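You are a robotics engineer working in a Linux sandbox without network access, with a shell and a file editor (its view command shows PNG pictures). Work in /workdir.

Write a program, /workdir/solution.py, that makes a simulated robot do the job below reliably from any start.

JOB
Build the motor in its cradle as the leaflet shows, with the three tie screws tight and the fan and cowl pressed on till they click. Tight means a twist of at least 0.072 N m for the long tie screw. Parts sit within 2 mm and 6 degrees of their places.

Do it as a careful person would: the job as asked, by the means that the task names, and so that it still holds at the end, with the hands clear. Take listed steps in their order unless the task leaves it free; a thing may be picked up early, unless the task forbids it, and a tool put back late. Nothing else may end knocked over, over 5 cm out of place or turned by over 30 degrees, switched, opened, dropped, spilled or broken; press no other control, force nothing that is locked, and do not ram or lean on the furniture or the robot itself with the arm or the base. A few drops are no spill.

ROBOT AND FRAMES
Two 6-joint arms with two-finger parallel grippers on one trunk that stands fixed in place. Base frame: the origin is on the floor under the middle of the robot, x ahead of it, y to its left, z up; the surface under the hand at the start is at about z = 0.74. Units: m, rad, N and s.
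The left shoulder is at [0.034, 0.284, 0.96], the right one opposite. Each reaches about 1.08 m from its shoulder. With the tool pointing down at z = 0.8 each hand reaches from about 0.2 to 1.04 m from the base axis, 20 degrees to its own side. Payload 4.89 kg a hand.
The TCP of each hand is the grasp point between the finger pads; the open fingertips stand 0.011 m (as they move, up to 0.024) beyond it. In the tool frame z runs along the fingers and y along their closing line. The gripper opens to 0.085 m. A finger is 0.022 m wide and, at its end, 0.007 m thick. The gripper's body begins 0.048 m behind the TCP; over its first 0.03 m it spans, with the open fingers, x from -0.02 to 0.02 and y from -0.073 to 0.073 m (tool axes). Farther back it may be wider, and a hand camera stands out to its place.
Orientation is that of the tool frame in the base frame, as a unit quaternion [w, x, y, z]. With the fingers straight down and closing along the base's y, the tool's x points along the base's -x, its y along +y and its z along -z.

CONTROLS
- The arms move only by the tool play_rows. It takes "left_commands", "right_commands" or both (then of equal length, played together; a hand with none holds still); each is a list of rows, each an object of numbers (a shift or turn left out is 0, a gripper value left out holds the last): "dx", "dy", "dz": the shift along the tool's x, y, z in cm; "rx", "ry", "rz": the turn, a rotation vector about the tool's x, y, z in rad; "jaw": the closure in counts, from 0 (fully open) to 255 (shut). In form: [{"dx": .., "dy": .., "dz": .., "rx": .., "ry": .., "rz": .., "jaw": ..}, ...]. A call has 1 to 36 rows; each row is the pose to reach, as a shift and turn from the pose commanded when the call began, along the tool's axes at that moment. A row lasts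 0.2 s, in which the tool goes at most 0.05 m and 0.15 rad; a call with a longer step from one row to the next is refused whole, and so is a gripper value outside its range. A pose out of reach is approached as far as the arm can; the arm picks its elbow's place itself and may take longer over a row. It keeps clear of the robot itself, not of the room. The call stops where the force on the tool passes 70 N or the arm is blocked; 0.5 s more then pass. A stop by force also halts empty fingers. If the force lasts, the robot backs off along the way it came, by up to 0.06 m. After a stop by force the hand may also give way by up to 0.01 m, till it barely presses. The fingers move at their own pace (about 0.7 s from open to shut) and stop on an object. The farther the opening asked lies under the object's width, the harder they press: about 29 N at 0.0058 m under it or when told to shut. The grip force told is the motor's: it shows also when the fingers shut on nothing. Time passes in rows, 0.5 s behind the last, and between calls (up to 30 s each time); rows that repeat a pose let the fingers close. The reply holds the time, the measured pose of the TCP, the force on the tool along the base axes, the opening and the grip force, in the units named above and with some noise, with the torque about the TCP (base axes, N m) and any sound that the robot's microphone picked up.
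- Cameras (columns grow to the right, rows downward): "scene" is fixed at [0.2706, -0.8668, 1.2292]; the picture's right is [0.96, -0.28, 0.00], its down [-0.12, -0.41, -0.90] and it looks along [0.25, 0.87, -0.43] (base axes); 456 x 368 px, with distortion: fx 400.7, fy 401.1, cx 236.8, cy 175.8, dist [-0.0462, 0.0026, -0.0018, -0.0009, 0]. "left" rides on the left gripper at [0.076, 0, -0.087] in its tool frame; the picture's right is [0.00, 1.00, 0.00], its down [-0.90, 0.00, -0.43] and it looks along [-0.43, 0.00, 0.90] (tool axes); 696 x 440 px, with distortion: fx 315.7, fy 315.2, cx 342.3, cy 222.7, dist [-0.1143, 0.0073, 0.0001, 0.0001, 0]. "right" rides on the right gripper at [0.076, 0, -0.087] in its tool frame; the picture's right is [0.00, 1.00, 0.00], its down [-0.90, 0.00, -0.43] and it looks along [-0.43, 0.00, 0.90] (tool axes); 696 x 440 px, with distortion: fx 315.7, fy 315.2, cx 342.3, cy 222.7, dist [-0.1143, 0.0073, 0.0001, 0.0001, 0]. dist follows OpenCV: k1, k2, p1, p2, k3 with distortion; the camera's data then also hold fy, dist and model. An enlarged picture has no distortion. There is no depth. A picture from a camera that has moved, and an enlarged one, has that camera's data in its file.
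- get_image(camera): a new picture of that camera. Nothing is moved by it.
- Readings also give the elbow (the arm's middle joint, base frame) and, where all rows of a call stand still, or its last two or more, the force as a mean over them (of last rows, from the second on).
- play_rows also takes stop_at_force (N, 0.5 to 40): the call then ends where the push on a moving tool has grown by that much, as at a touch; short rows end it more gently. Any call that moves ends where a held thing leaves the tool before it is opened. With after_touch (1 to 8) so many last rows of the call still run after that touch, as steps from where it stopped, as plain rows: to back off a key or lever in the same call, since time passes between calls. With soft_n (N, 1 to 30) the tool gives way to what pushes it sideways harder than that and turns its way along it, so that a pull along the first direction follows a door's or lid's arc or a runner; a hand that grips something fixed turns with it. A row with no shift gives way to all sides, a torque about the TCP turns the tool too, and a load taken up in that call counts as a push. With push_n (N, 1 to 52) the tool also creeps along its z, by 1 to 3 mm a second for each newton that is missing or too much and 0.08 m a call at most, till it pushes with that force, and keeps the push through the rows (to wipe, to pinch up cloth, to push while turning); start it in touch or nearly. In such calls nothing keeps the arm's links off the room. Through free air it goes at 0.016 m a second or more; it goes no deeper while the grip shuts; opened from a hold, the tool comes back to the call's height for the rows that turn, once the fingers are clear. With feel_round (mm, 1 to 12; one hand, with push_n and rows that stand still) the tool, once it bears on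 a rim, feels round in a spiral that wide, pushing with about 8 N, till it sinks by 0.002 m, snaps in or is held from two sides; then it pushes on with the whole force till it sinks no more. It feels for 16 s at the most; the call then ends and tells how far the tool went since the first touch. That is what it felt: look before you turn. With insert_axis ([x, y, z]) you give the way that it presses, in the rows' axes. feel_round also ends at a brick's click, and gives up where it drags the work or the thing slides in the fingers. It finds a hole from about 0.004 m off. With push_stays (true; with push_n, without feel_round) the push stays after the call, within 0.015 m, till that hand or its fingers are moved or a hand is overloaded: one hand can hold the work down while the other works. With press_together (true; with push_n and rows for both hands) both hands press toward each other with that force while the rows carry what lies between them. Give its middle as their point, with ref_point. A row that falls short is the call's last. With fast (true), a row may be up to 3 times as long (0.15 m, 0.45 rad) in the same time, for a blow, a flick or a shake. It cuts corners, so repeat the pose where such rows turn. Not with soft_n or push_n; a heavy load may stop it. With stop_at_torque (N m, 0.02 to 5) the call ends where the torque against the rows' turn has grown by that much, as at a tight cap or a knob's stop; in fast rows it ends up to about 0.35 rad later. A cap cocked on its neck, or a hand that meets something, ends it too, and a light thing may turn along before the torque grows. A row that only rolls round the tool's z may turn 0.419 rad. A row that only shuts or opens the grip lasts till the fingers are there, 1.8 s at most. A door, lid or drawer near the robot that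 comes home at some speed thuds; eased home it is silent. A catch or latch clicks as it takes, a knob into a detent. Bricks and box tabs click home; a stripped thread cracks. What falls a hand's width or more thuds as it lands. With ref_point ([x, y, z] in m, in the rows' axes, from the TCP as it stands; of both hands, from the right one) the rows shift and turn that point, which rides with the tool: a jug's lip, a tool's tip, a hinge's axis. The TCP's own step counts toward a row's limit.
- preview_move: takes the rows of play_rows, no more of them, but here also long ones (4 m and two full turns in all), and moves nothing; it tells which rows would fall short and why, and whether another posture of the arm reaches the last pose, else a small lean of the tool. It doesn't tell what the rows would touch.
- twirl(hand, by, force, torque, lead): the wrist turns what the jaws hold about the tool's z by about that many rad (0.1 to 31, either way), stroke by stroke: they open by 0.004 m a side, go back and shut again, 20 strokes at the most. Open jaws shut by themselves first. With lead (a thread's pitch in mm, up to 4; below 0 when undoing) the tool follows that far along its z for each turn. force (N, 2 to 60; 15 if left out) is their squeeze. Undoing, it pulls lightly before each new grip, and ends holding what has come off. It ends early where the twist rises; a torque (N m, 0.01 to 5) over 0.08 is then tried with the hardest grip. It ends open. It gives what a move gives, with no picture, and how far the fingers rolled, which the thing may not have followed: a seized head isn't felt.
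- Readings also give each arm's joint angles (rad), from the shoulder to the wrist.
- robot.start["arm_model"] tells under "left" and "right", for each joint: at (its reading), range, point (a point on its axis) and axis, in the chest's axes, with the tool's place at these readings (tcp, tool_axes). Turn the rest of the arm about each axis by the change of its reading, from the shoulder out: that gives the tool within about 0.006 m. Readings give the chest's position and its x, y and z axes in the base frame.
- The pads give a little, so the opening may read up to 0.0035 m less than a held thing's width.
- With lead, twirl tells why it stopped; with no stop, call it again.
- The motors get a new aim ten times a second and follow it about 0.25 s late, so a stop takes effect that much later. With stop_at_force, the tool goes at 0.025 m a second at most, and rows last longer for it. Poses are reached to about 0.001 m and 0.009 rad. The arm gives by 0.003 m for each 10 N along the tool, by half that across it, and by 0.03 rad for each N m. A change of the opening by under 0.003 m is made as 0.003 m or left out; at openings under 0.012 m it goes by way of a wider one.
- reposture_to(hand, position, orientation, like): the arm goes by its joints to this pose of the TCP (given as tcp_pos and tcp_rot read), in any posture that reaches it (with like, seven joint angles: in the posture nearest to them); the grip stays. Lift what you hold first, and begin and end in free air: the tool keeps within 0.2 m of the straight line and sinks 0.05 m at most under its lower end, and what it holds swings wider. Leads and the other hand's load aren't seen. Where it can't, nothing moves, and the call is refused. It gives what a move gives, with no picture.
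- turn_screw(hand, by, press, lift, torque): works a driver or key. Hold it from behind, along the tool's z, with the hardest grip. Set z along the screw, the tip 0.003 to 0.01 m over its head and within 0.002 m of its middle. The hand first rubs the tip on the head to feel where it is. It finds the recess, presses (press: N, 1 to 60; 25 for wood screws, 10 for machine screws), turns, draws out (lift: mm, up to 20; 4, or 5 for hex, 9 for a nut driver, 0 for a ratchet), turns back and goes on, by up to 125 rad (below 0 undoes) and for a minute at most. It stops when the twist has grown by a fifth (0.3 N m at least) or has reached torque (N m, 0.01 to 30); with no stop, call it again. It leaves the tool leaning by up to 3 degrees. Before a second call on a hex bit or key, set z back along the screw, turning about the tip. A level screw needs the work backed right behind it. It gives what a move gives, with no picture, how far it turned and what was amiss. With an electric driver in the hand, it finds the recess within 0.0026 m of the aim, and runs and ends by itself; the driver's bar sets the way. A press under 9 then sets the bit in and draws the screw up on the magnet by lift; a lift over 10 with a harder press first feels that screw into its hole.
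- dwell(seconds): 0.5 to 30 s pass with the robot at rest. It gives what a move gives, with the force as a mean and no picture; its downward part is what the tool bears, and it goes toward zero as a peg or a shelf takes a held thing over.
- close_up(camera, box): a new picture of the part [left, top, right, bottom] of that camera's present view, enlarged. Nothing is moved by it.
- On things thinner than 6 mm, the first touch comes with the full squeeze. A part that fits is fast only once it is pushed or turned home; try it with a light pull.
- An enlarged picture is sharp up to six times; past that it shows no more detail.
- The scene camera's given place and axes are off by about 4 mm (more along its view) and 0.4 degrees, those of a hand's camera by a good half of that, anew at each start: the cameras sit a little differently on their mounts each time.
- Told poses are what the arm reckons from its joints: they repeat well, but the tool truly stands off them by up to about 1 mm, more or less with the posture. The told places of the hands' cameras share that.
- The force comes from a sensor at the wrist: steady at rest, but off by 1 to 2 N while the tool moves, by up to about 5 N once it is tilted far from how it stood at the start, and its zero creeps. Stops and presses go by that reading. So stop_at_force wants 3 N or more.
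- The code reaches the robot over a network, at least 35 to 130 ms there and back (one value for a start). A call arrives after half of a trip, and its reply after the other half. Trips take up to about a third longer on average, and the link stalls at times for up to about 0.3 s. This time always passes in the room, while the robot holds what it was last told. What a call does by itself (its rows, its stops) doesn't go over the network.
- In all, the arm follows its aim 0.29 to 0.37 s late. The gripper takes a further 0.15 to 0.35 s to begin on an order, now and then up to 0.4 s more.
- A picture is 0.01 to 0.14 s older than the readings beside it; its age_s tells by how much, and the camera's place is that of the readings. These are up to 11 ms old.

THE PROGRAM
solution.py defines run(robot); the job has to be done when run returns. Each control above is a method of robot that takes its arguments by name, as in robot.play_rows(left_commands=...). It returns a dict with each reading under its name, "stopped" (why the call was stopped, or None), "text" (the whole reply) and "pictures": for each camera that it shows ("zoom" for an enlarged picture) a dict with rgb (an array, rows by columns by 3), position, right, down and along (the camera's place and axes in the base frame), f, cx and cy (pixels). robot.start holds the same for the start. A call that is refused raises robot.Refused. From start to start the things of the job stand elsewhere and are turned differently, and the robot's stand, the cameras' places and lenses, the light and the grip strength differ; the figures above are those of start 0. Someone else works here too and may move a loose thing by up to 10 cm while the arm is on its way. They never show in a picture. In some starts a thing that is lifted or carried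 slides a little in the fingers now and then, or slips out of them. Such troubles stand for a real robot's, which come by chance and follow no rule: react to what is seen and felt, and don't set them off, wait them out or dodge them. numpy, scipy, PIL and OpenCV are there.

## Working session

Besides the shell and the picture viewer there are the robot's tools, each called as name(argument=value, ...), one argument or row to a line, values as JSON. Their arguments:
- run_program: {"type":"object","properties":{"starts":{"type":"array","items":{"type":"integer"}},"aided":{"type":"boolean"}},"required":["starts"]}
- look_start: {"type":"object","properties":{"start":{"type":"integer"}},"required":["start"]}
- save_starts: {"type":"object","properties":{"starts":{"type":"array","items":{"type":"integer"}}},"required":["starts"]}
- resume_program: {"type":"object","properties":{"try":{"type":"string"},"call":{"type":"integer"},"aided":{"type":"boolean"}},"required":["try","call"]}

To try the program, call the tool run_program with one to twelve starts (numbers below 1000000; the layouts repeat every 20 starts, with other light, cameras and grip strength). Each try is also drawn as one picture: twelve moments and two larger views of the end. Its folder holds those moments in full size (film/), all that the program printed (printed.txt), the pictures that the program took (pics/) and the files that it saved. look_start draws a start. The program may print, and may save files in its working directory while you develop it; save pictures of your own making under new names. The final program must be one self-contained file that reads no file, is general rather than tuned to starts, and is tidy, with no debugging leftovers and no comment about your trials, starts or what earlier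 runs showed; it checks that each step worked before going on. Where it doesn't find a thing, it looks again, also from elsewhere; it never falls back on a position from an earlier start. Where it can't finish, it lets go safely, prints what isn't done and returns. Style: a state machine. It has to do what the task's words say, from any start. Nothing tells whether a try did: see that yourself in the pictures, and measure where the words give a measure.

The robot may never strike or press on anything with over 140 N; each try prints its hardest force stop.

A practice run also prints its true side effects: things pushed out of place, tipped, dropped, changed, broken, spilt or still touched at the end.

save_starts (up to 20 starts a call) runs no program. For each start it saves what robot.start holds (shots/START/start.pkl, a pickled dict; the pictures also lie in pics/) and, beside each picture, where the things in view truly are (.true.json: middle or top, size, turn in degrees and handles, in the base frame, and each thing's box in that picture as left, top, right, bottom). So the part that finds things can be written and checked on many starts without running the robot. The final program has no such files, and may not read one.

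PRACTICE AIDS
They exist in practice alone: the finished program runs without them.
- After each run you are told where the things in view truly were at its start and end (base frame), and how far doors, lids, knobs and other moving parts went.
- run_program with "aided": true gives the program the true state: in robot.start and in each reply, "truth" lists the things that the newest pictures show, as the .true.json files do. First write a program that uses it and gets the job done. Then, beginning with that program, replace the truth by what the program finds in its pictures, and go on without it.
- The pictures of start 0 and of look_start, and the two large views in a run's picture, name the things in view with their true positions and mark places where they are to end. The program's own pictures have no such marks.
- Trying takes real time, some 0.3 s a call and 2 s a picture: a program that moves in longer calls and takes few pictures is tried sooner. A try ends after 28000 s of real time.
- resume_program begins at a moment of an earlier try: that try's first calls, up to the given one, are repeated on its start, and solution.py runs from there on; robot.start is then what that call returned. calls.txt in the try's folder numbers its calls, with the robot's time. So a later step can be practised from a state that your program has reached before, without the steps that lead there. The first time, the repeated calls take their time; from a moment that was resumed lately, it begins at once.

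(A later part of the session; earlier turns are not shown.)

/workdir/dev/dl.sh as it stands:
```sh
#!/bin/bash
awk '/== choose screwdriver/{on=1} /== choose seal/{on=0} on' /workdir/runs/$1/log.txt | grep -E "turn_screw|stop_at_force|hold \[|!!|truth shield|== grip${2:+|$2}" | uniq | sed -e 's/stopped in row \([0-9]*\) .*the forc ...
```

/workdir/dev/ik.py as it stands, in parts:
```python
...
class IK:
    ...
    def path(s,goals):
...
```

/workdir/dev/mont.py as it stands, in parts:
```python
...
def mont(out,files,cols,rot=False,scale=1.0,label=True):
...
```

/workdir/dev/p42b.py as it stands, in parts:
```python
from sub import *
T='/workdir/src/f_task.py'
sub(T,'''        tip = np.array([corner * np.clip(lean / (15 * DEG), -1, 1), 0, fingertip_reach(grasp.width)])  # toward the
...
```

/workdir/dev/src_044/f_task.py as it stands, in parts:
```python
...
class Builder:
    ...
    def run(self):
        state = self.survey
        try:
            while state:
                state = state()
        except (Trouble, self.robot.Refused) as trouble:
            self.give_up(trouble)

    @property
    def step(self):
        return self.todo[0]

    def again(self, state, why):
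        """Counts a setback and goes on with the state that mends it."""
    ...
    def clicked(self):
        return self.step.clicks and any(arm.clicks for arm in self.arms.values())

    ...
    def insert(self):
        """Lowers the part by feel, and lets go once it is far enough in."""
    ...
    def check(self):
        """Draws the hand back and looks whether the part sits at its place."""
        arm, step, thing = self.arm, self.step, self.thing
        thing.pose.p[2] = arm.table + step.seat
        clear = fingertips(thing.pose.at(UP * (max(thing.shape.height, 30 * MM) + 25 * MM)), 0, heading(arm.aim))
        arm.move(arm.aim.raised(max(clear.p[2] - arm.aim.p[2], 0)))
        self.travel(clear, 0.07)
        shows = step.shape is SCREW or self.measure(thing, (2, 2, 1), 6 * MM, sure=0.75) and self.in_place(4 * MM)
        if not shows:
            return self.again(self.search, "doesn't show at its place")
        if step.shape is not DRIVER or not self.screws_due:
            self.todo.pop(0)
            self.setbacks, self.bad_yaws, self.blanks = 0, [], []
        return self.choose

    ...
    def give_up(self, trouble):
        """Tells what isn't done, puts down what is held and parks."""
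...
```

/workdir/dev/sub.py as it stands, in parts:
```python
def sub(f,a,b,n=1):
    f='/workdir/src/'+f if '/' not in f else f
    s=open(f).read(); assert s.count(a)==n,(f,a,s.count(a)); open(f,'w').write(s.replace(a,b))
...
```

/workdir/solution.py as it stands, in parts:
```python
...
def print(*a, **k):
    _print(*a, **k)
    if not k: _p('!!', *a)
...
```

```bash
cd /workdir; awk '/== choose screwdriver/{on=1} /== choose seal/{on=0} on' runs/044_start34/log.txt | grep -E 'truth screwdriver|fit .* screwdriver|== |!!|turn_screw' | sed -e 's/ F\[.*\] w/ w/' -e "s/n0 {[^}]*}//" | cut -c1-170 | head -120
```

```text
== choose screwdriver  (call 275, t 514)
== sight screwdriver  (call 276, t 514)
== locate screwdriver  (call 279, t 516)
   fit m050 screwdriver score 0.62 at (516.0 -298.8 2.9) yaw 5.1 tilt (0.5 -0.1) moved [-1.12  1.27 -0.02] dyaw -4.2 measure
   fit m051 screwdriver score 0.58 at (515.6 -299.1 2.9) yaw 5.3 tilt (0.5 -0.0) moved [-0.37 -0.35 -0.  ] dyaw 0.2 measure
== grip screwdriver  (call 283, t 523)
     truth screwdriver (518 -295 214) yaw 101.0 tilt 86
== aim_driver screwdriver  (call 287, t 533)
     truth screwdriver (495 30 248) yaw 92.0 tilt 87
   fit m052 screwdriver score 0.63 at (493.4 25.8 146.2) yaw -0.5 tilt (-0.2 0.1) moved [1.52 0.08 0.03] dyaw -0.6 <genexpr>
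   fit m053 screwdriver score 0.63 at (493.8 25.9 148.2) yaw 0.1 tilt (-0.8 0.1) moved [1.92 0.1  2.02] dyaw 0.0 <genexpr>
== tighten screwdriver  (call 289, t 538)
     truth screwdriver (493 29 239) yaw 92.0 tilt 87
     truth screwdriver (494 30 238) yaw 92.0 tilt 87
     truth screwdriver (494 29 222) yaw 92.0 tilt 87
     truth screwdriver (494 31 227) yaw 87.0 tilt 86
     truth screwdriver (496 23 225) yaw -13.0 tilt 87
  #294 t603 r turn_screw  -> (492.8 25.7 294.1) h-102.6 lean(-0.1 0.3) w29.5 g44 turned: 10.873
     truth screwdriver (497 24 223) yaw 10.0 tilt 87
  #295 t638 r turn_screw  -> (493.0 25.0 288.6) h-90.8 lean(0.0 0.5) w29.3 g44 turned: 7.906 | stopped: the bit has found no recess
     truth screwdriver (497 24 249) yaw 10.0 tilt 87
== aim_driver screwdriver  (call 296, t 639)
     truth screwdriver (436 63 255) yaw 97.0 tilt 87
   fit m054 screwdriver score 0.36 at (437.6 59.0 146.3) yaw 1.2 tilt (0.1 0.2) moved [ 2.55 -0.03  0.09] dyaw 1.8 <genexpr>
   fit m055 screwdriver score 0.58 at (436.0 58.9 152.3) yaw 7.3 tilt (-0.5 0.3) moved [ 0.97 -0.11  6.04] dyaw 7.9 <genexpr>
== tighten screwdriver  (call 298, t 643)
     truth screwdriver (435 63 238) yaw 97.0 tilt 87
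     truth screwdriver (435 62 222) yaw 87.0 tilt 87
     truth screwdriver (433 63 227) yaw 92.0 tilt 87
     truth screwdriver (439 57 224) yaw 9.0 tilt 87
  #302 t708 r turn_screw  -> (434.5 58.2 287.7) h-93.8 lean(0.3 0.7) w29.3 g44 turned: 12.793
     truth screwdriver (439 58 223) yaw 32.0 tilt 87
  #303 t763 r turn_screw  -> (434.9 57.7 284.3) h-74.3 lean(-0.2 0.6) w29.3 g44 turned: 15.848
     truth screwdriver (439 57 246) yaw 31.0 tilt 87
== aim_driver screwdriver  (call 304, t 764)
     truth screwdriver (435 -4 251) yaw 98.0 tilt 87
   fit m056 screwdriver score 0.57 at (434.4 -7.9 146.5) yaw 7.4 tilt (0.3 -0.0) moved [-1.42  0.16  0.09] dyaw 0.5 <genexpr>
   fit m057 screwdriver score 0.62 at (435.5 -7.9 150.5) yaw 11.0 tilt (-1.1 -0.0) moved [-0.29  0.14  4.11] dyaw 4.0 <genexpr>
== tighten screwdriver  (call 306, t 768)
     truth screwdriver (437 -3 241) yaw 98.0 tilt 87
     truth screwdriver (436 -4 222) yaw 101.0 tilt 87
     truth screwdriver (436 -4 228) yaw 99.0 tilt 87
     truth screwdriver (439 -9 225) yaw 8.0 tilt 87
  #310 t831 r turn_screw  -> (435.6 -7.4 282.1) h-95.4 lean(-0.3 0.5) w28.8 g44 turned: 6.493 | stopped: the bit has found no recess
     truth screwdriver (439 -10 249) yaw 8.0 tilt 87
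== aim_driver screwdriver  (call 311, t 833)
     truth screwdriver (493 30 255) yaw 94.0 tilt 86
   fit m058 screwdriver score 0.58 at (491.4 25.9 146.8) yaw 9.2 tilt (1.6 -0.0) moved [-1.48 -0.04  0.26] dyaw 1.3 <genexpr>
   fit m059 screwdriver score 0.66 at (493.6 25.8 152.6) yaw 8.7 tilt (-0.8 0.0) moved [ 0.74 -0.09  6.12] dyaw 0.9 <genexpr>
!! the screwdriver sits askew in the fingers; trying again
== carry screwdriver  (call 313, t 836)
     truth screwdriver (518 -296 218) yaw 102.0 tilt 86
   fit m060 screwdriver score 0.61 at (516.1 -299.6 113.1) yaw 5.2 tilt (1.0 -0.2) moved [-0.31  0.14  0.1 ] dyaw -0.3 <genexpr>
   fit m061 screwdriver score 0.65 at (517.6 -299.6 117.0) yaw 6.7 tilt (-0.6 -0.2) moved [1.2  0.14 4.04] dyaw 1.2 <genexpr>
   fit m062 screwdriver holder score 0.50 at (515.7 -299.1 0.9) yaw 0.1 tilt (0.0 -0.0) moved [ 0.09  0.02 -0.01] dyaw 0.1 measure
== insert screwdriver  (call 316, t 842)
     truth screwdriver (516 -295 197) yaw 84.0 tilt 86
     truth screwdriver (516 -296 144) yaw 84.0 tilt 86
     truth screwdriver (516 -296 105) yaw 84.0 tilt 86
     truth screwdriver (515 -294 105) yaw 68.0 tilt 87
== check screwdriver  (call 322, t 864)
   fit m063 screwdriver score 0.45 at (511.8 -296.8 1.7) yaw 3.4 tilt (-0.0 -0.1) moved [-4.83  2.4  -1.27] dyaw -1.8 measure
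== choose screwdriver  (call 325, t 868)
== sight screwdriver  (call 326, t 868)
== locate screwdriver  (call 328, t 872)
   fit m065 screwdriver score 0.48 at (512.3 -296.9 2.8) yaw 8.1 tilt (-0.2 -0.1) moved [ 0.41 -0.03 -0.18] dyaw 4.7 measure
   fit m066 screwdriver score 0.39 at (511.8 -296.9 2.8) yaw 7.7 tilt (-0.1 -0.1) moved [-0.45 -0.08  0.02] dyaw -0.4 measure
== grip screwdriver  (call 332, t 878)
     truth screwdriver (515 -294 213) yaw 74.0 tilt 87
== aim_driver screwdriver  (call 336, t 889)
     truth screwdriver (497 29 249) yaw 60.0 tilt 87
   fit m067 screwdriver score 0.63 at (497.2 24.2 146.2) yaw -6.7 tilt (-1.2 0.5) moved [ 4.62 -2.08  0.08] dyaw -6.4 <genexpr>
   fit m068 screwdriver score 0.63 at (497.2 24.2 146.2) yaw -6.7 tilt (-1.2 0.5) moved [ 4.62 -2.08  0.08] dyaw -6.4 <genexpr>
== tighten screwdriver  (call 338, t 893)
     truth screwdriver (493 31 239) yaw 60.0 tilt 87
     truth screwdriver (493 30 219) yaw 60.0 tilt 87
     truth screwdriver (492 31 225) yaw 61.0 tilt 87
     truth screwdriver (495 21 222) yaw -16.0 tilt 87
  #342 t966 r turn_screw  -> (492.1 24.3 291.9) h-107.3 lean(0.9 1.3) w29.5 g42 turned: 1.92
     truth screwdriver (496 24 216) yaw 18.0 tilt 86
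  #343 t990 r turn_screw  -> (491.2 25.1 282.8) h-68.4 lean(0.1 1.7) w29.3 g41 turned: 8.674 | stopped: the twist has grown
     truth screwdriver (496 24 240) yaw 19.0 tilt 86
== aim_driver screwdriver  (call 344, t 992)
     truth screwdriver (435 64 253) yaw 63.0 tilt 86
   fit m069 screwdriver score 0.49 at (435.0 59.6 146.6) yaw -9.9 tilt (-0.2 0.3) moved [0.42 1.19 0.09] dyaw -3.6 <genexpr>
   fit m070 screwdriver score 0.62 at (436.4 59.7 152.7) yaw -10.2 tilt (-2.1 0.2) moved [1.76 1.33 6.1 ] dyaw -4.0 <genexpr>
== tighten screwdriver  (call 346, t 995)
     truth screwdriver (434 62 237) yaw 63.0 tilt 86
     truth screwdriver (434 62 218) yaw 50.0 tilt 86
     truth screwdriver (434 62 224) yaw 61.0 tilt 86
     truth screwdriver (435 63 216) yaw 158.0 tilt 87
  #350 t1060 r turn_screw  -> (436.9 59.2 281.3) h61.3 lean(-1.1 -2.0) w29.3 g40 turned: 7.418 | stopped: the twist has grown
     truth screwdriver (435 63 240) yaw 159.0 tilt 87
== aim_driver screwdriver  (call 351, t 1062)
     truth screwdriver (435 -3 248) yaw 60.0 tilt 86
   fit m071 screwdriver score 0.59 at (436.5 -7.5 146.8) yaw -9.5 tilt (-1.9 0.4) moved [ 0.12 -0.08  0.12] dyaw 0.5 <genexpr>
   fit m072 screwdriver score 0.60 at (436.9 -7.4 148.7) yaw -10.6 tilt (-2.5 0.4) moved [ 0.48 -0.01  2.04] dyaw -0.6 <genexpr>
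== tighten screwdriver  (call 353, t 1065)
     truth screwdriver (435 -3 238) yaw 60.0 tilt 86
     truth screwdriver (435 -4 220) yaw 59.0 tilt 87
     truth screwdriver (435 -2 226) yaw 60.0 tilt 86
     truth screwdriver (438 -12 223) yaw -9.0 tilt 87
  #357 t1134 r turn_screw  -> (434.8 -8.3 288.1) h-97.4 lean(0.0 1.9) w29.3 g40 turned: 8.238
     truth screwdriver (439 -11 222) yaw 14.0 tilt 87
  #358 t1179 r turn_screw  -> (435.0 -8.5 287.1) h-81.4 lean(-0.1 1.9) w29.3 g40 turned: 12.689
     truth screwdriver (437 -4 216) yaw 112.0 tilt 87
  #359 t1186 r turn_screw  -> (435.9 -8.1 281.3) h20.6 lean(-1.5 -0.6) w29.3 g41 turned: 1.222 | stopped: the twist has grown
     truth screwdriver (437 -4 240) yaw 113.0 tilt 87
== aim_driver screwdriver  (call 360, t 1188)
     truth screwdriver (491 31 248) yaw 69.0 tilt 86
   fit m073 screwdriver score 0.69 at (491.2 27.1 145.8) yaw -10.0 tilt (-1.2 -0.1) moved [-1.18  0.74  0.06] dyaw -0.5 <genexpr>
   fit m074 screwdriver score 0.67 at (491.7 27.0 147.7) yaw -10.0 tilt (-1.8 0.0) moved [-0.72  0.69  1.96] dyaw -0.5 <genexpr>
== tighten screwdriver  (call 362, t 1190)
     truth screwdriver (493 30 238) yaw 69.0 tilt 86
     truth screwdriver (493 30 219) yaw 69.0 tilt 86
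     truth screwdriver (493 30 224) yaw 69.0 tilt 86
     truth screwdriver (495 29 216) yaw 99.0 tilt 87
  #366 t1229 r turn_screw  -> (493.0 25.6 281.3) h6.4 lean(-1.5 -0.4) w29.3 g41 turned: 0.035 | stopped: the twist has grown
     truth screwdriver (495 29 240) yaw 100.0 tilt 87
== aim_driver screwdriver  (call 367, t 1231)
```

```bash
cd /workdir; python3 - <<'E'
import sys; sys.path.insert(0, 'dev')
from sub import *
f = 'src/f_task.py'
sub(f, '''        except (Trouble, self.robot.Refused) as trouble:
            self.give_up(trouble)
''', '''        except Exception as trouble:                     # whatever ends the job, the hands let go safely
            self.give_up(trouble)
''')
sub(f, '''            return self.again(self.search, "doesn't show at its place")
''', '''            return self.again(self.search, "doesn't show at its place")
        if step.clicks and not self.clicked():
            print(f"the {step.shape.name} sits home after a hard push, but no click was heard")
''')
E
awk 'length>120 {print FILENAME": "FNR}' src/*.py; OMP_NUM_THREADS=1 timeout 400 python3 dev/mock.py nominal 2>&1 | tail -8; dev/build.sh; cp -r src dev/src_045; python3 -c "
import solution; print('ok', solution.run)"; rm -rf __pycache__; grep -nE 'open\(|truth|pickle|imwrite|START|print\(' solution.py; wc solution.py; md5sum solution.py
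```

```text
(13, 4, None) earing  ok grip:lT y0 l-12 set_down grip:lT y0 l0 | c1.9 set_down j0.11 grip 199 
(13, 12, None) cowl  ok grip:rT y0 l0 | c19.0 carry j0.07 grip 141 
(14, 4, None) earing  ok grip:lT y0 l0 | c19.0 carry-part j0.04 grip 130 
(14, 11, None) fan  ok grip:rT y114 l-12 set_down grip:rT y-20 l0 | c2.0 set_down j0.3 grip 199 
(15, 1, None) earing  ok grip:lT y0 l0 | c19.0 carry-part j0.04 grip 105 
(16, 1, None) earing  ok grip:lT y0 l-12 set_down grip:lT y0 l0 | c1.9 set_down j0.12 grip 169 
(17, 1, None) earing  ok grip:lT y0 l-12 set_down grip:lT y0 l0 | c1.9 set_down j0.1 grip 170 
(17, 12, None) cowl  ok grip:rT y0 l0 | c19.2 carry j0.09 grip 140 
ok <function run at 0x7fa0ac0b39c0>
1160:        print(why + "; trying again")
1789:            print(f"the {step.shape.name} sits home after a hard push, but no click was heard")
1847:        print("The motor is built.")
1851:        print(f"Stopped: {trouble}. Not done: " + ", ".join(step.shape.name for step in self.todo))
1861:            print(f"The hand stays where it is: {further}.")
  1865  12376 100675 solution.py
2fbdf7b4c516316ea38f5867eb79f977  solution.py
```

run_program(
  starts=[44,45,46,47,48,49,50,51],
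)

```text
start 44: the program ran to its end; ended at 1560 s after 510 calls; force stops 0; side effects: none; picture: runs/045_start44/film.png
truly, at the start (base frame, m): round motor flange middle [0.33, 0.197, 0.752], turned -76.0 degrees; small sealed bearing middle [0.276, 0.345, 0.744], turned -69.0 degrees; small sealed bearing middle [0.481, 0.429, 0.744], turned -52.0 degrees; finned motor stator middle [0.592, 0.099, 0.773], turned -116.0 degrees; motor rotor middle [0.495, 0.315, 0.81], turned -90.0 degrees; motor end shield middle [0.428, -0.11, 0.759], turned -91.0 degrees; rubber shaft seal middle [0.284, -0.246, 0.744], turned -97.0 degrees; long tie screw middle [0.525, -0.127, 0.776], turned -90.0 degrees; long tie screw middle [0.525, -0.165, 0.776], turned -90.0 degrees; long tie screw middle [0.525, -0.203, 0.776], turned -90.0 degrees; cooling fan middle [0.39, -0.203, 0.746], turned -123.0 degrees; fan cowl middle [0.379, -0.336, 0.76], turned -96.0 degrees; cross screwdriver middle [0.518, -0.295, 0.845], turned 101.0 degrees; leaflet middle [0.759, 0.033, 0.873], turned -94.0 degrees; masking tape middle [0.805, -0.335, 0.752], turned -84.0 degrees; ear defenders middle [0.805, 0.475, 0.781], turned -75.0 degrees
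truly, at the end (base frame, m): round motor flange middle [0.455, 0.025, 0.783], turned -90.0 degrees; small sealed bearing middle [0.455, 0.025, 0.848], turned -53.0 degrees; finned motor stator middle [0.455, 0.025, 0.814], turned -119.0 degrees; motor rotor middle [0.455, 0.025, 0.82], turned -90.0 degrees; motor end shield middle [0.461, 0.026, 0.845], turned -90.0 degrees; rubber shaft seal middle [0.455, 0.025, 0.868], turned -96.0 degrees; long tie screw middle [0.436, 0.058, 0.823], turned 22.0 degrees; long tie screw middle [0.493, 0.025, 0.823], turned 45.0 degrees; long tie screw middle [0.436, -0.008, 0.823], turned 24.0 degrees; cooling fan middle [0.455, 0.025, 0.88], turned -135.0 degrees; fan cowl middle [0.455, 0.026, 0.873], turned -89.0 degrees; cross screwdriver middle [0.516, -0.293, 0.845], turned 92.0 degrees
the flange has slipped out of the fingers; trying again
the stator has slipped out of the fingers; trying again
the screwdriver sits askew in the fingers; trying again
The motor is built.

start 45: the program ran to its end; ended at 1428 s after 449 calls; force stops 0; side effects: none; picture: runs/045_start45/film.png
truly, at the start (base frame, m): round motor flange middle [0.363, 0.168, 0.752], turned -95.0 degrees; small sealed bearing middle [0.435, 0.313, 0.744], turned -123.0 degrees; small sealed bearing middle [0.468, 0.408, 0.744], turned -103.0 degrees; finned motor stator middle [0.537, 0.187, 0.773], turned -120.0 degrees; motor rotor middle [0.495, 0.315, 0.81], turned -90.0 degrees; motor end shield middle [0.352, -0.099, 0.759], turned -109.0 degrees; rubber shaft seal middle [0.283, -0.231, 0.744], turned -99.0 degrees; long tie screw middle [0.525, -0.127, 0.776], turned -90.0 degrees; long tie screw middle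 [0.525, -0.165, 0.776], turned -90.0 degrees; long tie screw middle [0.525, -0.203, 0.776], turned -90.0 degrees; cooling fan middle [0.408, -0.228, 0.746], turned -84.0 degrees; fan cowl middle [0.297, -0.339, 0.76], turned -87.0 degrees; cross screwdriver middle [0.518, -0.295, 0.845], turned 101.0 degrees; leaflet middle [0.772, 0.149, 0.873], turned -91.0 degrees; masking tape middle [0.805, -0.335, 0.752], turned -84.0 degrees; ear defenders middle [0.805, 0.475, 0.781], turned -75.0 degrees
truly, at the end (base frame, m): round motor flange middle [0.455, 0.025, 0.783], turned -90.0 degrees; small sealed bearing middle [0.455, 0.025, 0.791], turned -95.0 degrees; small sealed bearing middle [0.455, 0.025, 0.848], turned -100.0 degrees; finned motor stator middle [0.455, 0.025, 0.814], turned -121.0 degrees; motor rotor middle [0.455, 0.025, 0.82], turned -90.0 degrees; motor end shield middle [0.461, 0.025, 0.845], turned -90.0 degrees; long tie screw middle [0.436, 0.058, 0.823], turned 24.0 degrees; long tie screw middle [0.493, 0.025, 0.823], turned -63.0 degrees; long tie screw middle [0.436, -0.008, 0.823], turned 47.0 degrees; cooling fan middle [0.455, 0.025, 0.88], turned -90.0 degrees; fan cowl middle [0.455, 0.025, 0.873], turned -90.0 degrees; cross screwdriver middle [0.517, -0.296, 0.845], turned 102.0 degrees
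The motor is built.

start 46: the program ran to its end; ended at 1725 s after 607 calls; force stops 0; side effects: none; picture: runs/045_start46/film.png
truly, at the start (base frame, m): round motor flange middle [0.321, 0.121, 0.752], turned -125.0 degrees; small sealed bearing middle [0.285, 0.296, 0.744], turned -68.0 degrees; small sealed bearing middle [0.398, 0.396, 0.744], turned -105.0 degrees; finned motor stator middle [0.583, 0.18, 0.773], turned -109.0 degrees; motor rotor middle [0.495, 0.315, 0.81], turned -90.0 degrees; motor end shield middle [0.35, -0.067, 0.759], turned -129.0 degrees; rubber shaft seal middle [0.404, -0.285, 0.744], turned -106.0 degrees; long tie screw middle [0.525, -0.127, 0.776], turned -90.0 degrees; long tie screw middle [0.525, -0.165, 0.776], turned -90.0 degrees; long tie screw middle [0.525, -0.203, 0.776], turned -90.0 degrees; cooling fan middle [0.377, -0.201, 0.746], turned -57.0 degrees; fan cowl middle [0.359, -0.353, 0.76], turned -84.0 degrees; cross screwdriver middle [0.518, -0.295, 0.845], turned 101.0 degrees; masking tape middle [0.805, -0.335, 0.752], turned -84.0 degrees; leaflet middle [0.737, 0.075, 0.873], turned -91.0 degrees; marker pen middle [0.805, -0.505, 0.749], turned -25.0 degrees
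truly, at the end (base frame, m): round motor flange middle [0.455, 0.025, 0.783], turned -90.0 degrees; small sealed bearing middle [0.455, 0.025, 0.791], turned -68.0 degrees; small sealed bearing middle [0.455, 0.025, 0.848], turned -107.0 degrees; finned motor stator middle [0.455, 0.025, 0.814], turned -109.0 degrees; motor rotor middle [0.455, 0.025, 0.82], turned -87.0 degrees; motor end shield middle [0.461, 0.025, 0.845], turned -91.0 degrees; rubber shaft seal middle [0.455, 0.026, 0.868], turned -100.0 degrees; long tie screw middle [0.436, -0.008, 0.823], turned 14.0 degrees; long tie screw middle [0.493, 0.025, 0.823], turned 26.0 degrees; long tie screw middle [0.436, 0.058, 0.823], turned 42.0 degrees; cooling fan middle [0.455, 0.025, 0.88], turned -45.0 degrees; fan cowl middle [0.455, 0.025, 0.873], turned -90.0 degrees; cross screwdriver middle [0.518, -0.295, 0.845], turned 117.0 degrees
the end shield has slipped out of the fingers; trying again
the end shield isn't where it was; trying again
the end shield isn't where it was; trying again
the end shield isn't where it was; trying again
the end shield doesn't go in; trying again
the end shield doesn't go in; trying again
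the end shield doesn't go in; trying again
the end shield has slipped out of the fingers; trying again
the tie screw doesn't go in; trying again
the tie screw doesn't go in; trying again
the screwdriver sits askew in the fingers; trying again
The motor is built.

start 47: the program ran to its end; ended at 1432 s after 435 calls; force stops 0; side effects: none; picture: runs/045_start47/film.png
truly, at the start (base frame, m): round motor flange middle [0.376, 0.173, 0.752], turned -86.0 degrees; small sealed bearing middle [0.387, 0.333, 0.744], turned -95.0 degrees; small sealed bearing middle [0.351, 0.386, 0.744], turned -81.0 degrees; finned motor stator middle [0.589, 0.198, 0.773], turned -58.0 degrees; motor rotor middle [0.495, 0.315, 0.81], turned -90.0 degrees; motor end shield middle [0.447, -0.11, 0.759], turned -99.0 degrees; rubber shaft seal middle [0.297, -0.247, 0.744], turned -90.0 degrees; long tie screw middle [0.525, -0.127, 0.776], turned -90.0 degrees; long tie screw middle [0.525, -0.165, 0.776], turned -90.0 degrees; long tie screw middle [0.525, -0.203, 0.776], turned -90.0 degrees; cooling fan middle [0.362, -0.118, 0.746], turned -94.0 degrees; fan cowl middle [0.355, -0.347, 0.76], turned -105.0 degrees; cross screwdriver middle [0.518, -0.295, 0.845], turned 102.0 degrees; masking tape middle [0.805, -0.335, 0.752], turned -84.0 degrees; leaflet middle [0.776, -0.046, 0.873], turned -91.0 degrees; marker pen middle [0.805, -0.505, 0.749], turned -25.0 degrees
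truly, at the end (base frame, m): round motor flange middle [0.455, 0.025, 0.783], turned -90.0 degrees; small sealed bearing middle [0.455, 0.025, 0.848], turned -96.0 degrees; small sealed bearing middle [0.455, 0.025, 0.791], turned -82.0 degrees; finned motor stator middle [0.455, 0.025, 0.814], turned -59.0 degrees; motor rotor middle [0.455, 0.025, 0.82], turned -91.0 degrees; motor end shield middle [0.461, 0.025, 0.845], turned -91.0 degrees; long tie screw middle [0.436, 0.058, 0.823], turned 17.0 degrees; long tie screw middle [0.493, 0.025, 0.823], turned -64.0 degrees; long tie screw middle [0.436, -0.008, 0.823], turned 52.0 degrees; cooling fan middle [0.455, 0.025, 0.88], turned -90.0 degrees; fan cowl middle [0.455, 0.025, 0.873], turned -90.0 degrees; cross screwdriver middle [0.518, -0.295, 0.845], turned 108.0 degrees
The motor is built.

start 48: the program ran to its end; ended at 1688 s after 544 calls; force stops 0; side effects: none; picture: runs/045_start48/film.png
truly, at the start (base frame, m): round motor flange middle [0.324, 0.208, 0.752], turned -86.0 degrees; small sealed bearing middle [0.43, 0.317, 0.744], turned -107.0 degrees; small sealed bearing middle [0.359, 0.428, 0.744], turned -106.0 degrees; finned motor stator middle [0.623, 0.064, 0.773], turned -82.0 degrees; motor rotor middle [0.495, 0.315, 0.81], turned -90.0 degrees; motor end shield middle [0.334, -0.052, 0.759], turned -125.0 degrees; rubber shaft seal middle [0.392, -0.269, 0.744], turned -99.0 degrees; long tie screw middle [0.525, -0.127, 0.776], turned -90.0 degrees; long tie screw middle [0.525, -0.165, 0.776], turned -90.0 degrees; long tie screw middle [0.525, -0.203, 0.776], turned -90.0 degrees; cooling fan middle [0.344, -0.149, 0.746], turned -100.0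 degrees; fan cowl middle [0.284, -0.322, 0.76], turned -88.0 degrees; cross screwdriver middle [0.518, -0.295, 0.845], turned 102.0 degrees; masking tape middle [0.805, -0.335, 0.752], turned -84.0 degrees; leaflet middle [0.797, -0.005, 0.873], turned -89.0 degrees; marker pen middle [0.805, -0.505, 0.749], turned -25.0 degrees
truly, at the end (base frame, m): round motor flange middle [0.455, 0.025, 0.783], turned -90.0 degrees; small sealed bearing middle [0.455, 0.025, 0.791], turned -138.0 degrees; small sealed bearing middle [0.455, 0.025, 0.848], turned -108.0 degrees; finned motor stator middle [0.455, 0.025, 0.814], turned -82.0 degrees; motor rotor middle [0.455, 0.025, 0.82], turned -90.0 degrees; motor end shield middle [0.461, 0.026, 0.845], turned -91.0 degrees; rubber shaft seal middle [0.455, 0.026, 0.868], turned -103.0 degrees; long tie screw middle [0.436, 0.058, 0.823], turned 29.0 degrees; long tie screw middle [0.493, 0.025, 0.823], turned -21.0 degrees; long tie screw middle [0.436, -0.008, 0.823], turned 58.0 degrees; cooling fan middle [0.455, 0.025, 0.88], turned -90.0 degrees; fan cowl middle [0.455, 0.026, 0.873], turned -90.0 degrees; cross screwdriver middle [0.518, -0.294, 0.845], turned 115.0 degrees
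the flange has slipped out of the fingers; trying again
the stator isn't where it was; trying again
the end shield has slipped out of the fingers; trying again
the screwdriver sits askew in the fingers; trying again
the screwdriver didn't find the screw tight; trying again
The motor is built.

start 49: the program ran to its end; ended at 1442 s after 464 calls; force stops 0; side effects: none; picture: runs/045_start49/film.png
truly, at the start (base frame, m): round motor flange middle [0.312, 0.21, 0.752], turned -97.0 degrees; small sealed bearing middle [0.309, 0.353, 0.744], turned -97.0 degrees; small sealed bearing middle [0.408, 0.382, 0.744], turned -52.0 degrees; finned motor stator middle [0.595, 0.107, 0.773], turned -56.0 degrees; motor rotor middle [0.495, 0.315, 0.81], turned -90.0 degrees; motor end shield middle [0.431, -0.156, 0.759], turned -98.0 degrees; rubber shaft seal middle [0.284, -0.134, 0.744], turned -91.0 degrees; long tie screw middle [0.525, -0.127, 0.776], turned -90.0 degrees; long tie screw middle [0.525, -0.165, 0.776], turned -90.0 degrees; long tie screw middle [0.525, -0.203, 0.776], turned -90.0 degrees; cooling fan middle [0.4, -0.263, 0.746], turned -123.0 degrees; fan cowl middle [0.418, -0.385, 0.76], turned -119.0 degrees; cross screwdriver middle [0.518, -0.295, 0.845], turned 102.0 degrees; masking tape middle [0.805, -0.335, 0.752], turned -84.0 degrees; marker pen middle [0.805, -0.505, 0.749], turned -25.0 degrees; leaflet middle [0.814, -0.005, 0.873], turned -92.0 degrees
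truly, at the end (base frame, m): round motor flange middle [0.455, 0.025, 0.783], turned -90.0 degrees; small sealed bearing middle [0.455, 0.025, 0.791], turned -96.0 degrees; small sealed bearing middle [0.455, 0.025, 0.848], turned -51.0 degrees; finned motor stator middle [0.455, 0.025, 0.814], turned -57.0 degrees; motor rotor middle [0.455, 0.025, 0.82], turned -90.0 degrees; motor end shield middle [0.461, 0.026, 0.845], turned -91.0 degrees; rubber shaft seal middle [0.455, 0.025, 0.868], turned -92.0 degrees; long tie screw middle [0.436, 0.058, 0.823], turned 26.0 degrees; long tie screw middle [0.493, 0.025, 0.823], turned 2.0 degrees; long tie screw middle [0.436, -0.008, 0.823], turned 50.0 degrees; cooling fan middle [0.455, 0.025, 0.88], turned -135.0 degrees; fan cowl middle [0.455, 0.026, 0.873], turned -135.0 degrees; cross screwdriver middle [0.518, -0.295, 0.845], turned 109.0 degrees
The motor is built.

start 50: the program ran to its end; ended at 1409 s after 454 calls; force stops 0; side effects: none; picture: runs/045_start50/film.png
truly, at the start (base frame, m): round motor flange middle [0.306, 0.173, 0.752], turned -88.0 degrees; small sealed bearing middle [0.439, 0.349, 0.744], turned -84.0 degrees; small sealed bearing middle [0.339, 0.378, 0.744], turned -111.0 degrees; finned motor stator middle [0.551, 0.19, 0.773], turned -67.0 degrees; motor rotor middle [0.495, 0.315, 0.81], turned -90.0 degrees; motor end shield middle [0.353, -0.111, 0.759], turned -117.0 degrees; rubber shaft seal middle [0.31, -0.238, 0.744], turned -78.0 degrees; long tie screw middle [0.525, -0.127, 0.776], turned -90.0 degrees; long tie screw middle [0.525, -0.165, 0.776], turned -90.0 degrees; long tie screw middle [0.525, -0.203, 0.776], turned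 -90.0 degrees; cooling fan middle [0.425, -0.252, 0.746], turned -92.0 degrees; fan cowl middle [0.373, -0.376, 0.76], turned -63.0 degrees; cross screwdriver middle [0.518, -0.295, 0.845], turned 102.0 degrees; leaflet middle [0.763, 0.139, 0.873], turned -95.0 degrees; masking tape middle [0.805, -0.335, 0.752], turned -84.0 degrees; marker pen middle [0.805, -0.505, 0.749], turned -25.0 degrees
truly, at the end (base frame, m): round motor flange middle [0.455, 0.025, 0.783], turned -90.0 degrees; small sealed bearing middle [0.455, 0.025, 0.848], turned -83.0 degrees; small sealed bearing middle [0.455, 0.025, 0.791], turned -111.0 degrees; finned motor stator middle [0.455, 0.025, 0.814], turned -67.0 degrees; motor rotor middle [0.455, 0.025, 0.82], turned -90.0 degrees; motor end shield middle [0.461, 0.025, 0.845], turned -91.0 degrees; rubber shaft seal middle [0.455, 0.025, 0.868], turned -81.0 degrees; long tie screw middle [0.436, 0.058, 0.823], turned 21.0 degrees; long tie screw middle [0.493, 0.025, 0.823], turned 33.0 degrees; long tie screw middle [0.436, -0.008, 0.823], turned -17.0 degrees; cooling fan middle [0.455, 0.025, 0.88], turned -90.0 degrees; fan cowl middle [0.455, 0.025, 0.873], turned -45.0 degrees; cross screwdriver middle [0.516, -0.294, 0.845], turned 89.0 degrees
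The motor is built.

start 51: the program ran to its end; ended at 1437 s after 436 calls; force stops 0; side effects: none; picture: runs/045_start51/film.png
truly, at the start (base frame, m): round motor flange middle [0.354, 0.11, 0.752], turned -106.0 degrees; small sealed bearing middle [0.366, 0.242, 0.744], turned -52.0 degrees; small sealed bearing middle [0.434, 0.347, 0.744], turned -105.0 degrees; finned motor stator middle [0.549, 0.199, 0.773], turned -90.0 degrees; motor rotor middle [0.495, 0.315, 0.81], turned -90.0 degrees; motor end shield middle [0.356, -0.141, 0.759], turned -70.0 degrees; rubber shaft seal middle [0.292, -0.242, 0.744], turned -85.0 degrees; long tie screw middle [0.525, -0.127, 0.776], turned -90.0 degrees; long tie screw middle [0.525, -0.165, 0.776], turned -90.0 degrees; long tie screw middle [0.525, -0.203, 0.776], turned -90.0 degrees; cooling fan middle [0.41, -0.255, 0.746], turned -77.0 degrees; fan cowl middle [0.439, -0.356, 0.76], turned -61.0 degrees; cross screwdriver middle [0.518, -0.295, 0.845], turned 101.0 degrees; leaflet middle [0.76, 0.049, 0.873], turned -107.0 degrees; ear defenders middle [0.805, 0.475, 0.781], turned -75.0 degrees
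truly, at the end (base frame, m): round motor flange middle [0.455, 0.025, 0.783], turned -90.0 degrees; small sealed bearing middle [0.455, 0.025, 0.791], turned -54.0 degrees; small sealed bearing middle [0.455, 0.025, 0.848], turned -105.0 degrees; finned motor stator middle [0.455, 0.025, 0.814], turned -90.0 degrees; motor rotor middle [0.455, 0.025, 0.82], turned -91.0 degrees; motor end shield middle [0.462, 0.025, 0.845], turned -91.0 degrees; long tie screw middle [0.436, -0.008, 0.823], turned 17.0 degrees; long tie screw middle [0.436, 0.058, 0.823], turned -17.0 degrees; long tie screw middle [0.493, 0.025, 0.823], turned 24.0 degrees; cooling fan middle [0.455, 0.025, 0.88], turned -90.0 degrees; fan cowl middle [0.455, 0.025, 0.873], turned -45.0 degrees; cross screwdriver middle [0.516, -0.294, 0.845], turned 92.0 degrees
The motor is built.
```

```bash
cd /workdir; md5sum solution.py runs/045_start44/solution.py; ls runs/045_start45/pics | wc -l; ls runs/045_start45/pics | tail -30 | tr '\n' ' '; ls runs/045_start44/pics | grep png | head -45 | tr '\n' ' '; cat dev/mont.py
```

```text
2fbdf7b4c516316ea38f5867eb79f977  solution.py
2fbdf7b4c516316ea38f5867eb79f977  runs/045_start44/solution.py
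216
433_zoom.json 433_zoom.png 435_zoom.json 435_zoom.png 437_zoom.json 437_zoom.png 444_zoom.json 444_zoom.png 456_zoom.json 456_zoom.png 460_zoom.json 460_zoom.png 461_zoom.json 461_zoom.png 463_zoom.json 463_zoom.png 465_zoom.json 465_zoom.png 480_zoom.json 480_zoom.png 481_zoom.json 481_zoom.png 483_zoom.json 483_zoom.png 485_zoom.json 485_zoom.png 492_zoom.json 492_zoom.png 505_zoom.json 505_zoom.png 000_left.png 000_right.png 000_scene.png 002_zoom.png 003_zoom.png 005_zoom.png 006_zoom.png 010_zoom.png 011_zoom.png 014_zoom.png 016_zoom.png 019_zoom.png 022_zoom.png 025_zoom.png 027_zoom.png 030_zoom.png 035_zoom.png 037_zoom.png 040_zoom.png 043_zoom.png 046_zoom.png 048_zoom.png 051_zoom.png 054_zoom.png 055_zoom.png 058_zoom.png 061_zoom.png 071_zoom.png 072_zoom.png 075_zoom.png 078_zoom.png 080_zoom.png 088_zoom.png 098_zoom.png 105_zoom.png 106_zoom.png 108_zoom.png 110_zoom.png 127_zoom.png 128_zoom.png 131_zoom.png 133_zoom.png 140_zoom.png 153_zoom.png 157_zoom.png import sys,cv2,numpy as np
def mont(out,files,cols,rot=False,scale=1.0,label=True):
    ims=[]
    for f in files:
        im=cv2.imread(f) if isinstance(f,str) else f
        if rot: im=im[::-1,::-1].copy()
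        if scale!=1: im=cv2.resize(im,None,fx=scale,fy=scale,interpolation=cv2.INTER_AREA if scale<1 else cv2.INTER_CUBIC)
        if label and isinstance(f,str): cv2.putText(im,f.split('/')[-1][:-4],(3,14),0,0.5,(0,0,255),1)
        ims.append(im)
    H=max(i.shape[0] for i in ims);W=max(i.shape[1] for i in ims)
    rows=(len(ims)+cols-1)//cols
    M=np.zeros((rows*H,cols*W,3),np.uint8)
    for k,i in enumerate(ims): M[k//cols*H:k//cols*H+i.shape[0],k%cols*W:k%cols*W+i.shape[1]]=i
    cv2.imwrite(out,M)
if __name__=='__main__':
    a=sys.argv[1:]; rot='-r' in a; a=[x for x in a if x!='-r']
    mont(a[0],a[3:],int(a[1]),rot,float(a[2]))
```

```bash
cd /workdir; cat > dev/late.sh <<'E'
#!/bin/bash
# the pictures after the seal, the fan and the cowl were set
fs=""; for r in "$@"; do fs="$fs $(ls runs/$r/pics/*_zoom.png | tail -13 | sed -n '1p;7p;8p;13p')"; done
python3 dev/mont.py v/a.png 4 0.55 $fs
E
chmod +x dev/late.sh; dev/late.sh 045_start45 045_start47 045_start51; python3 dev/mont.py v/b.png 4 0.55 $(ls runs/045_start44/pics/*_zoom.png | sed -n '35,42p')
```

```text
(no output)
```

View /workdir/v/a.png

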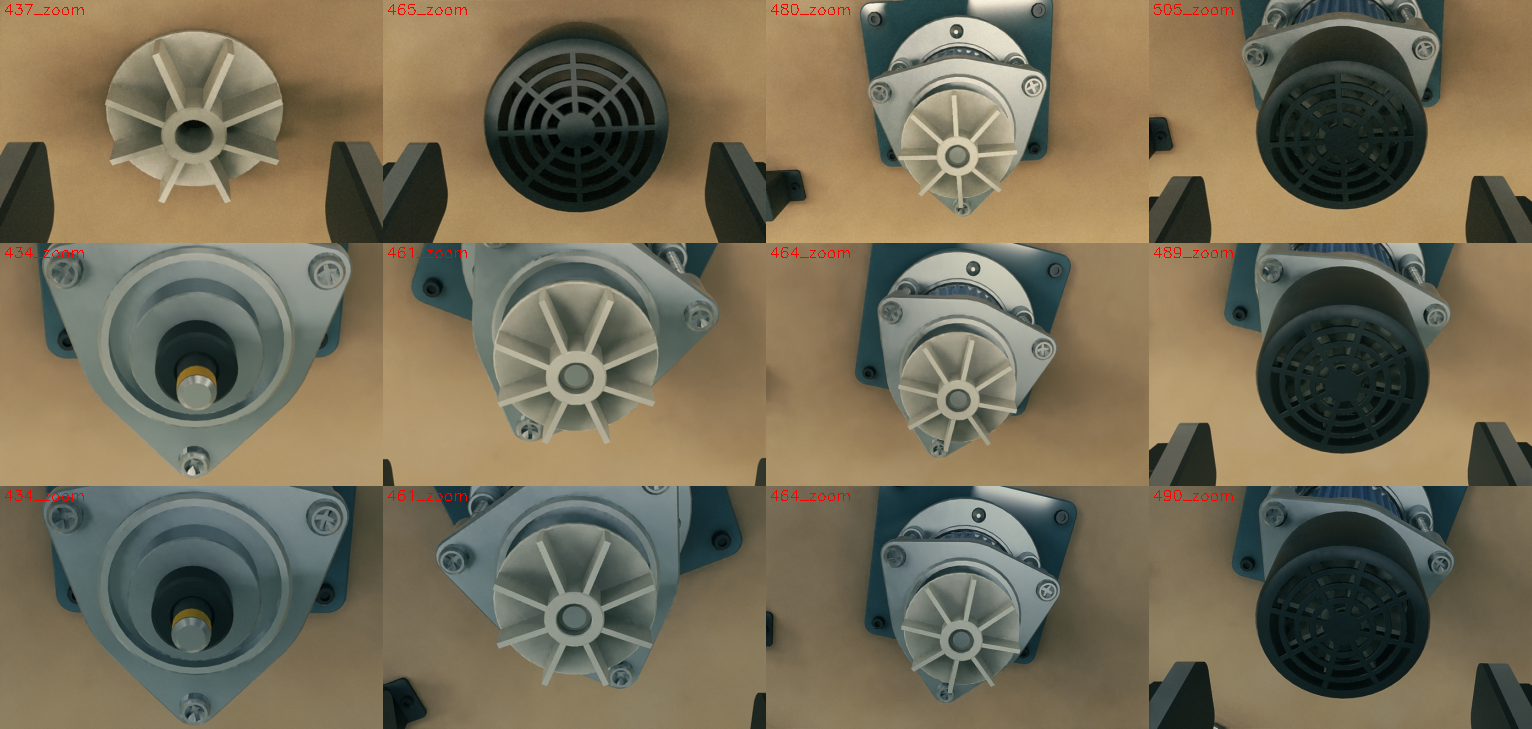

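View /workdir/v/b.png

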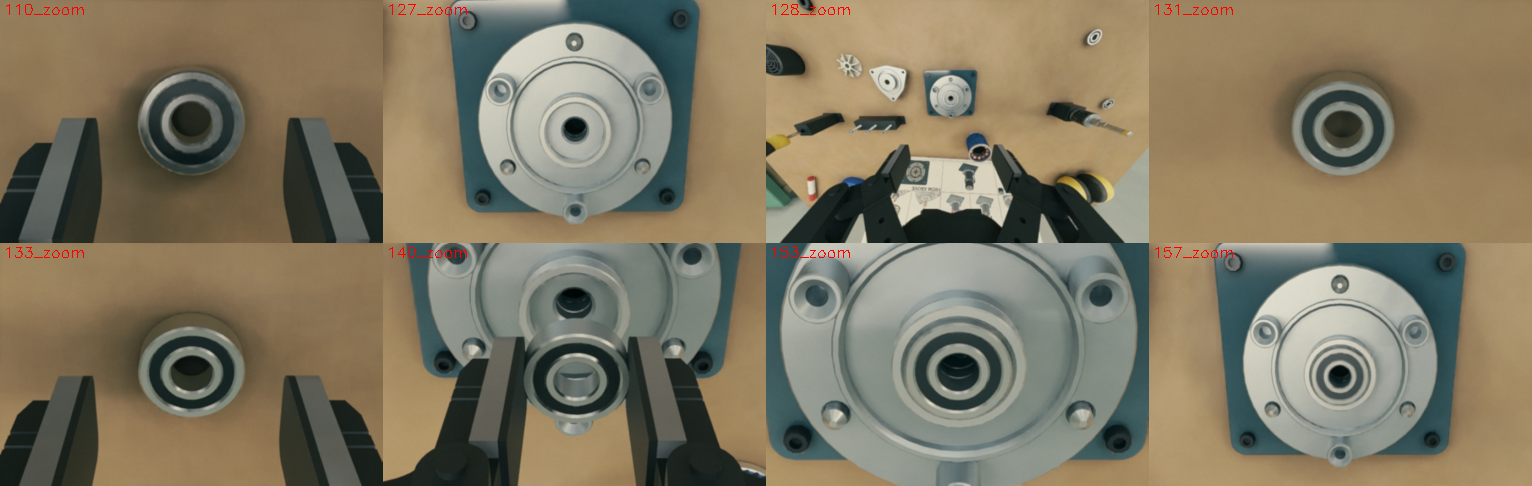

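```bash
cd /workdir; python3 dev/mont.py v/a.png 4 0.55 $(ls runs/045_start45/pics/*_zoom.png | tail -19 | head -4)
```

```text
(no output)
```

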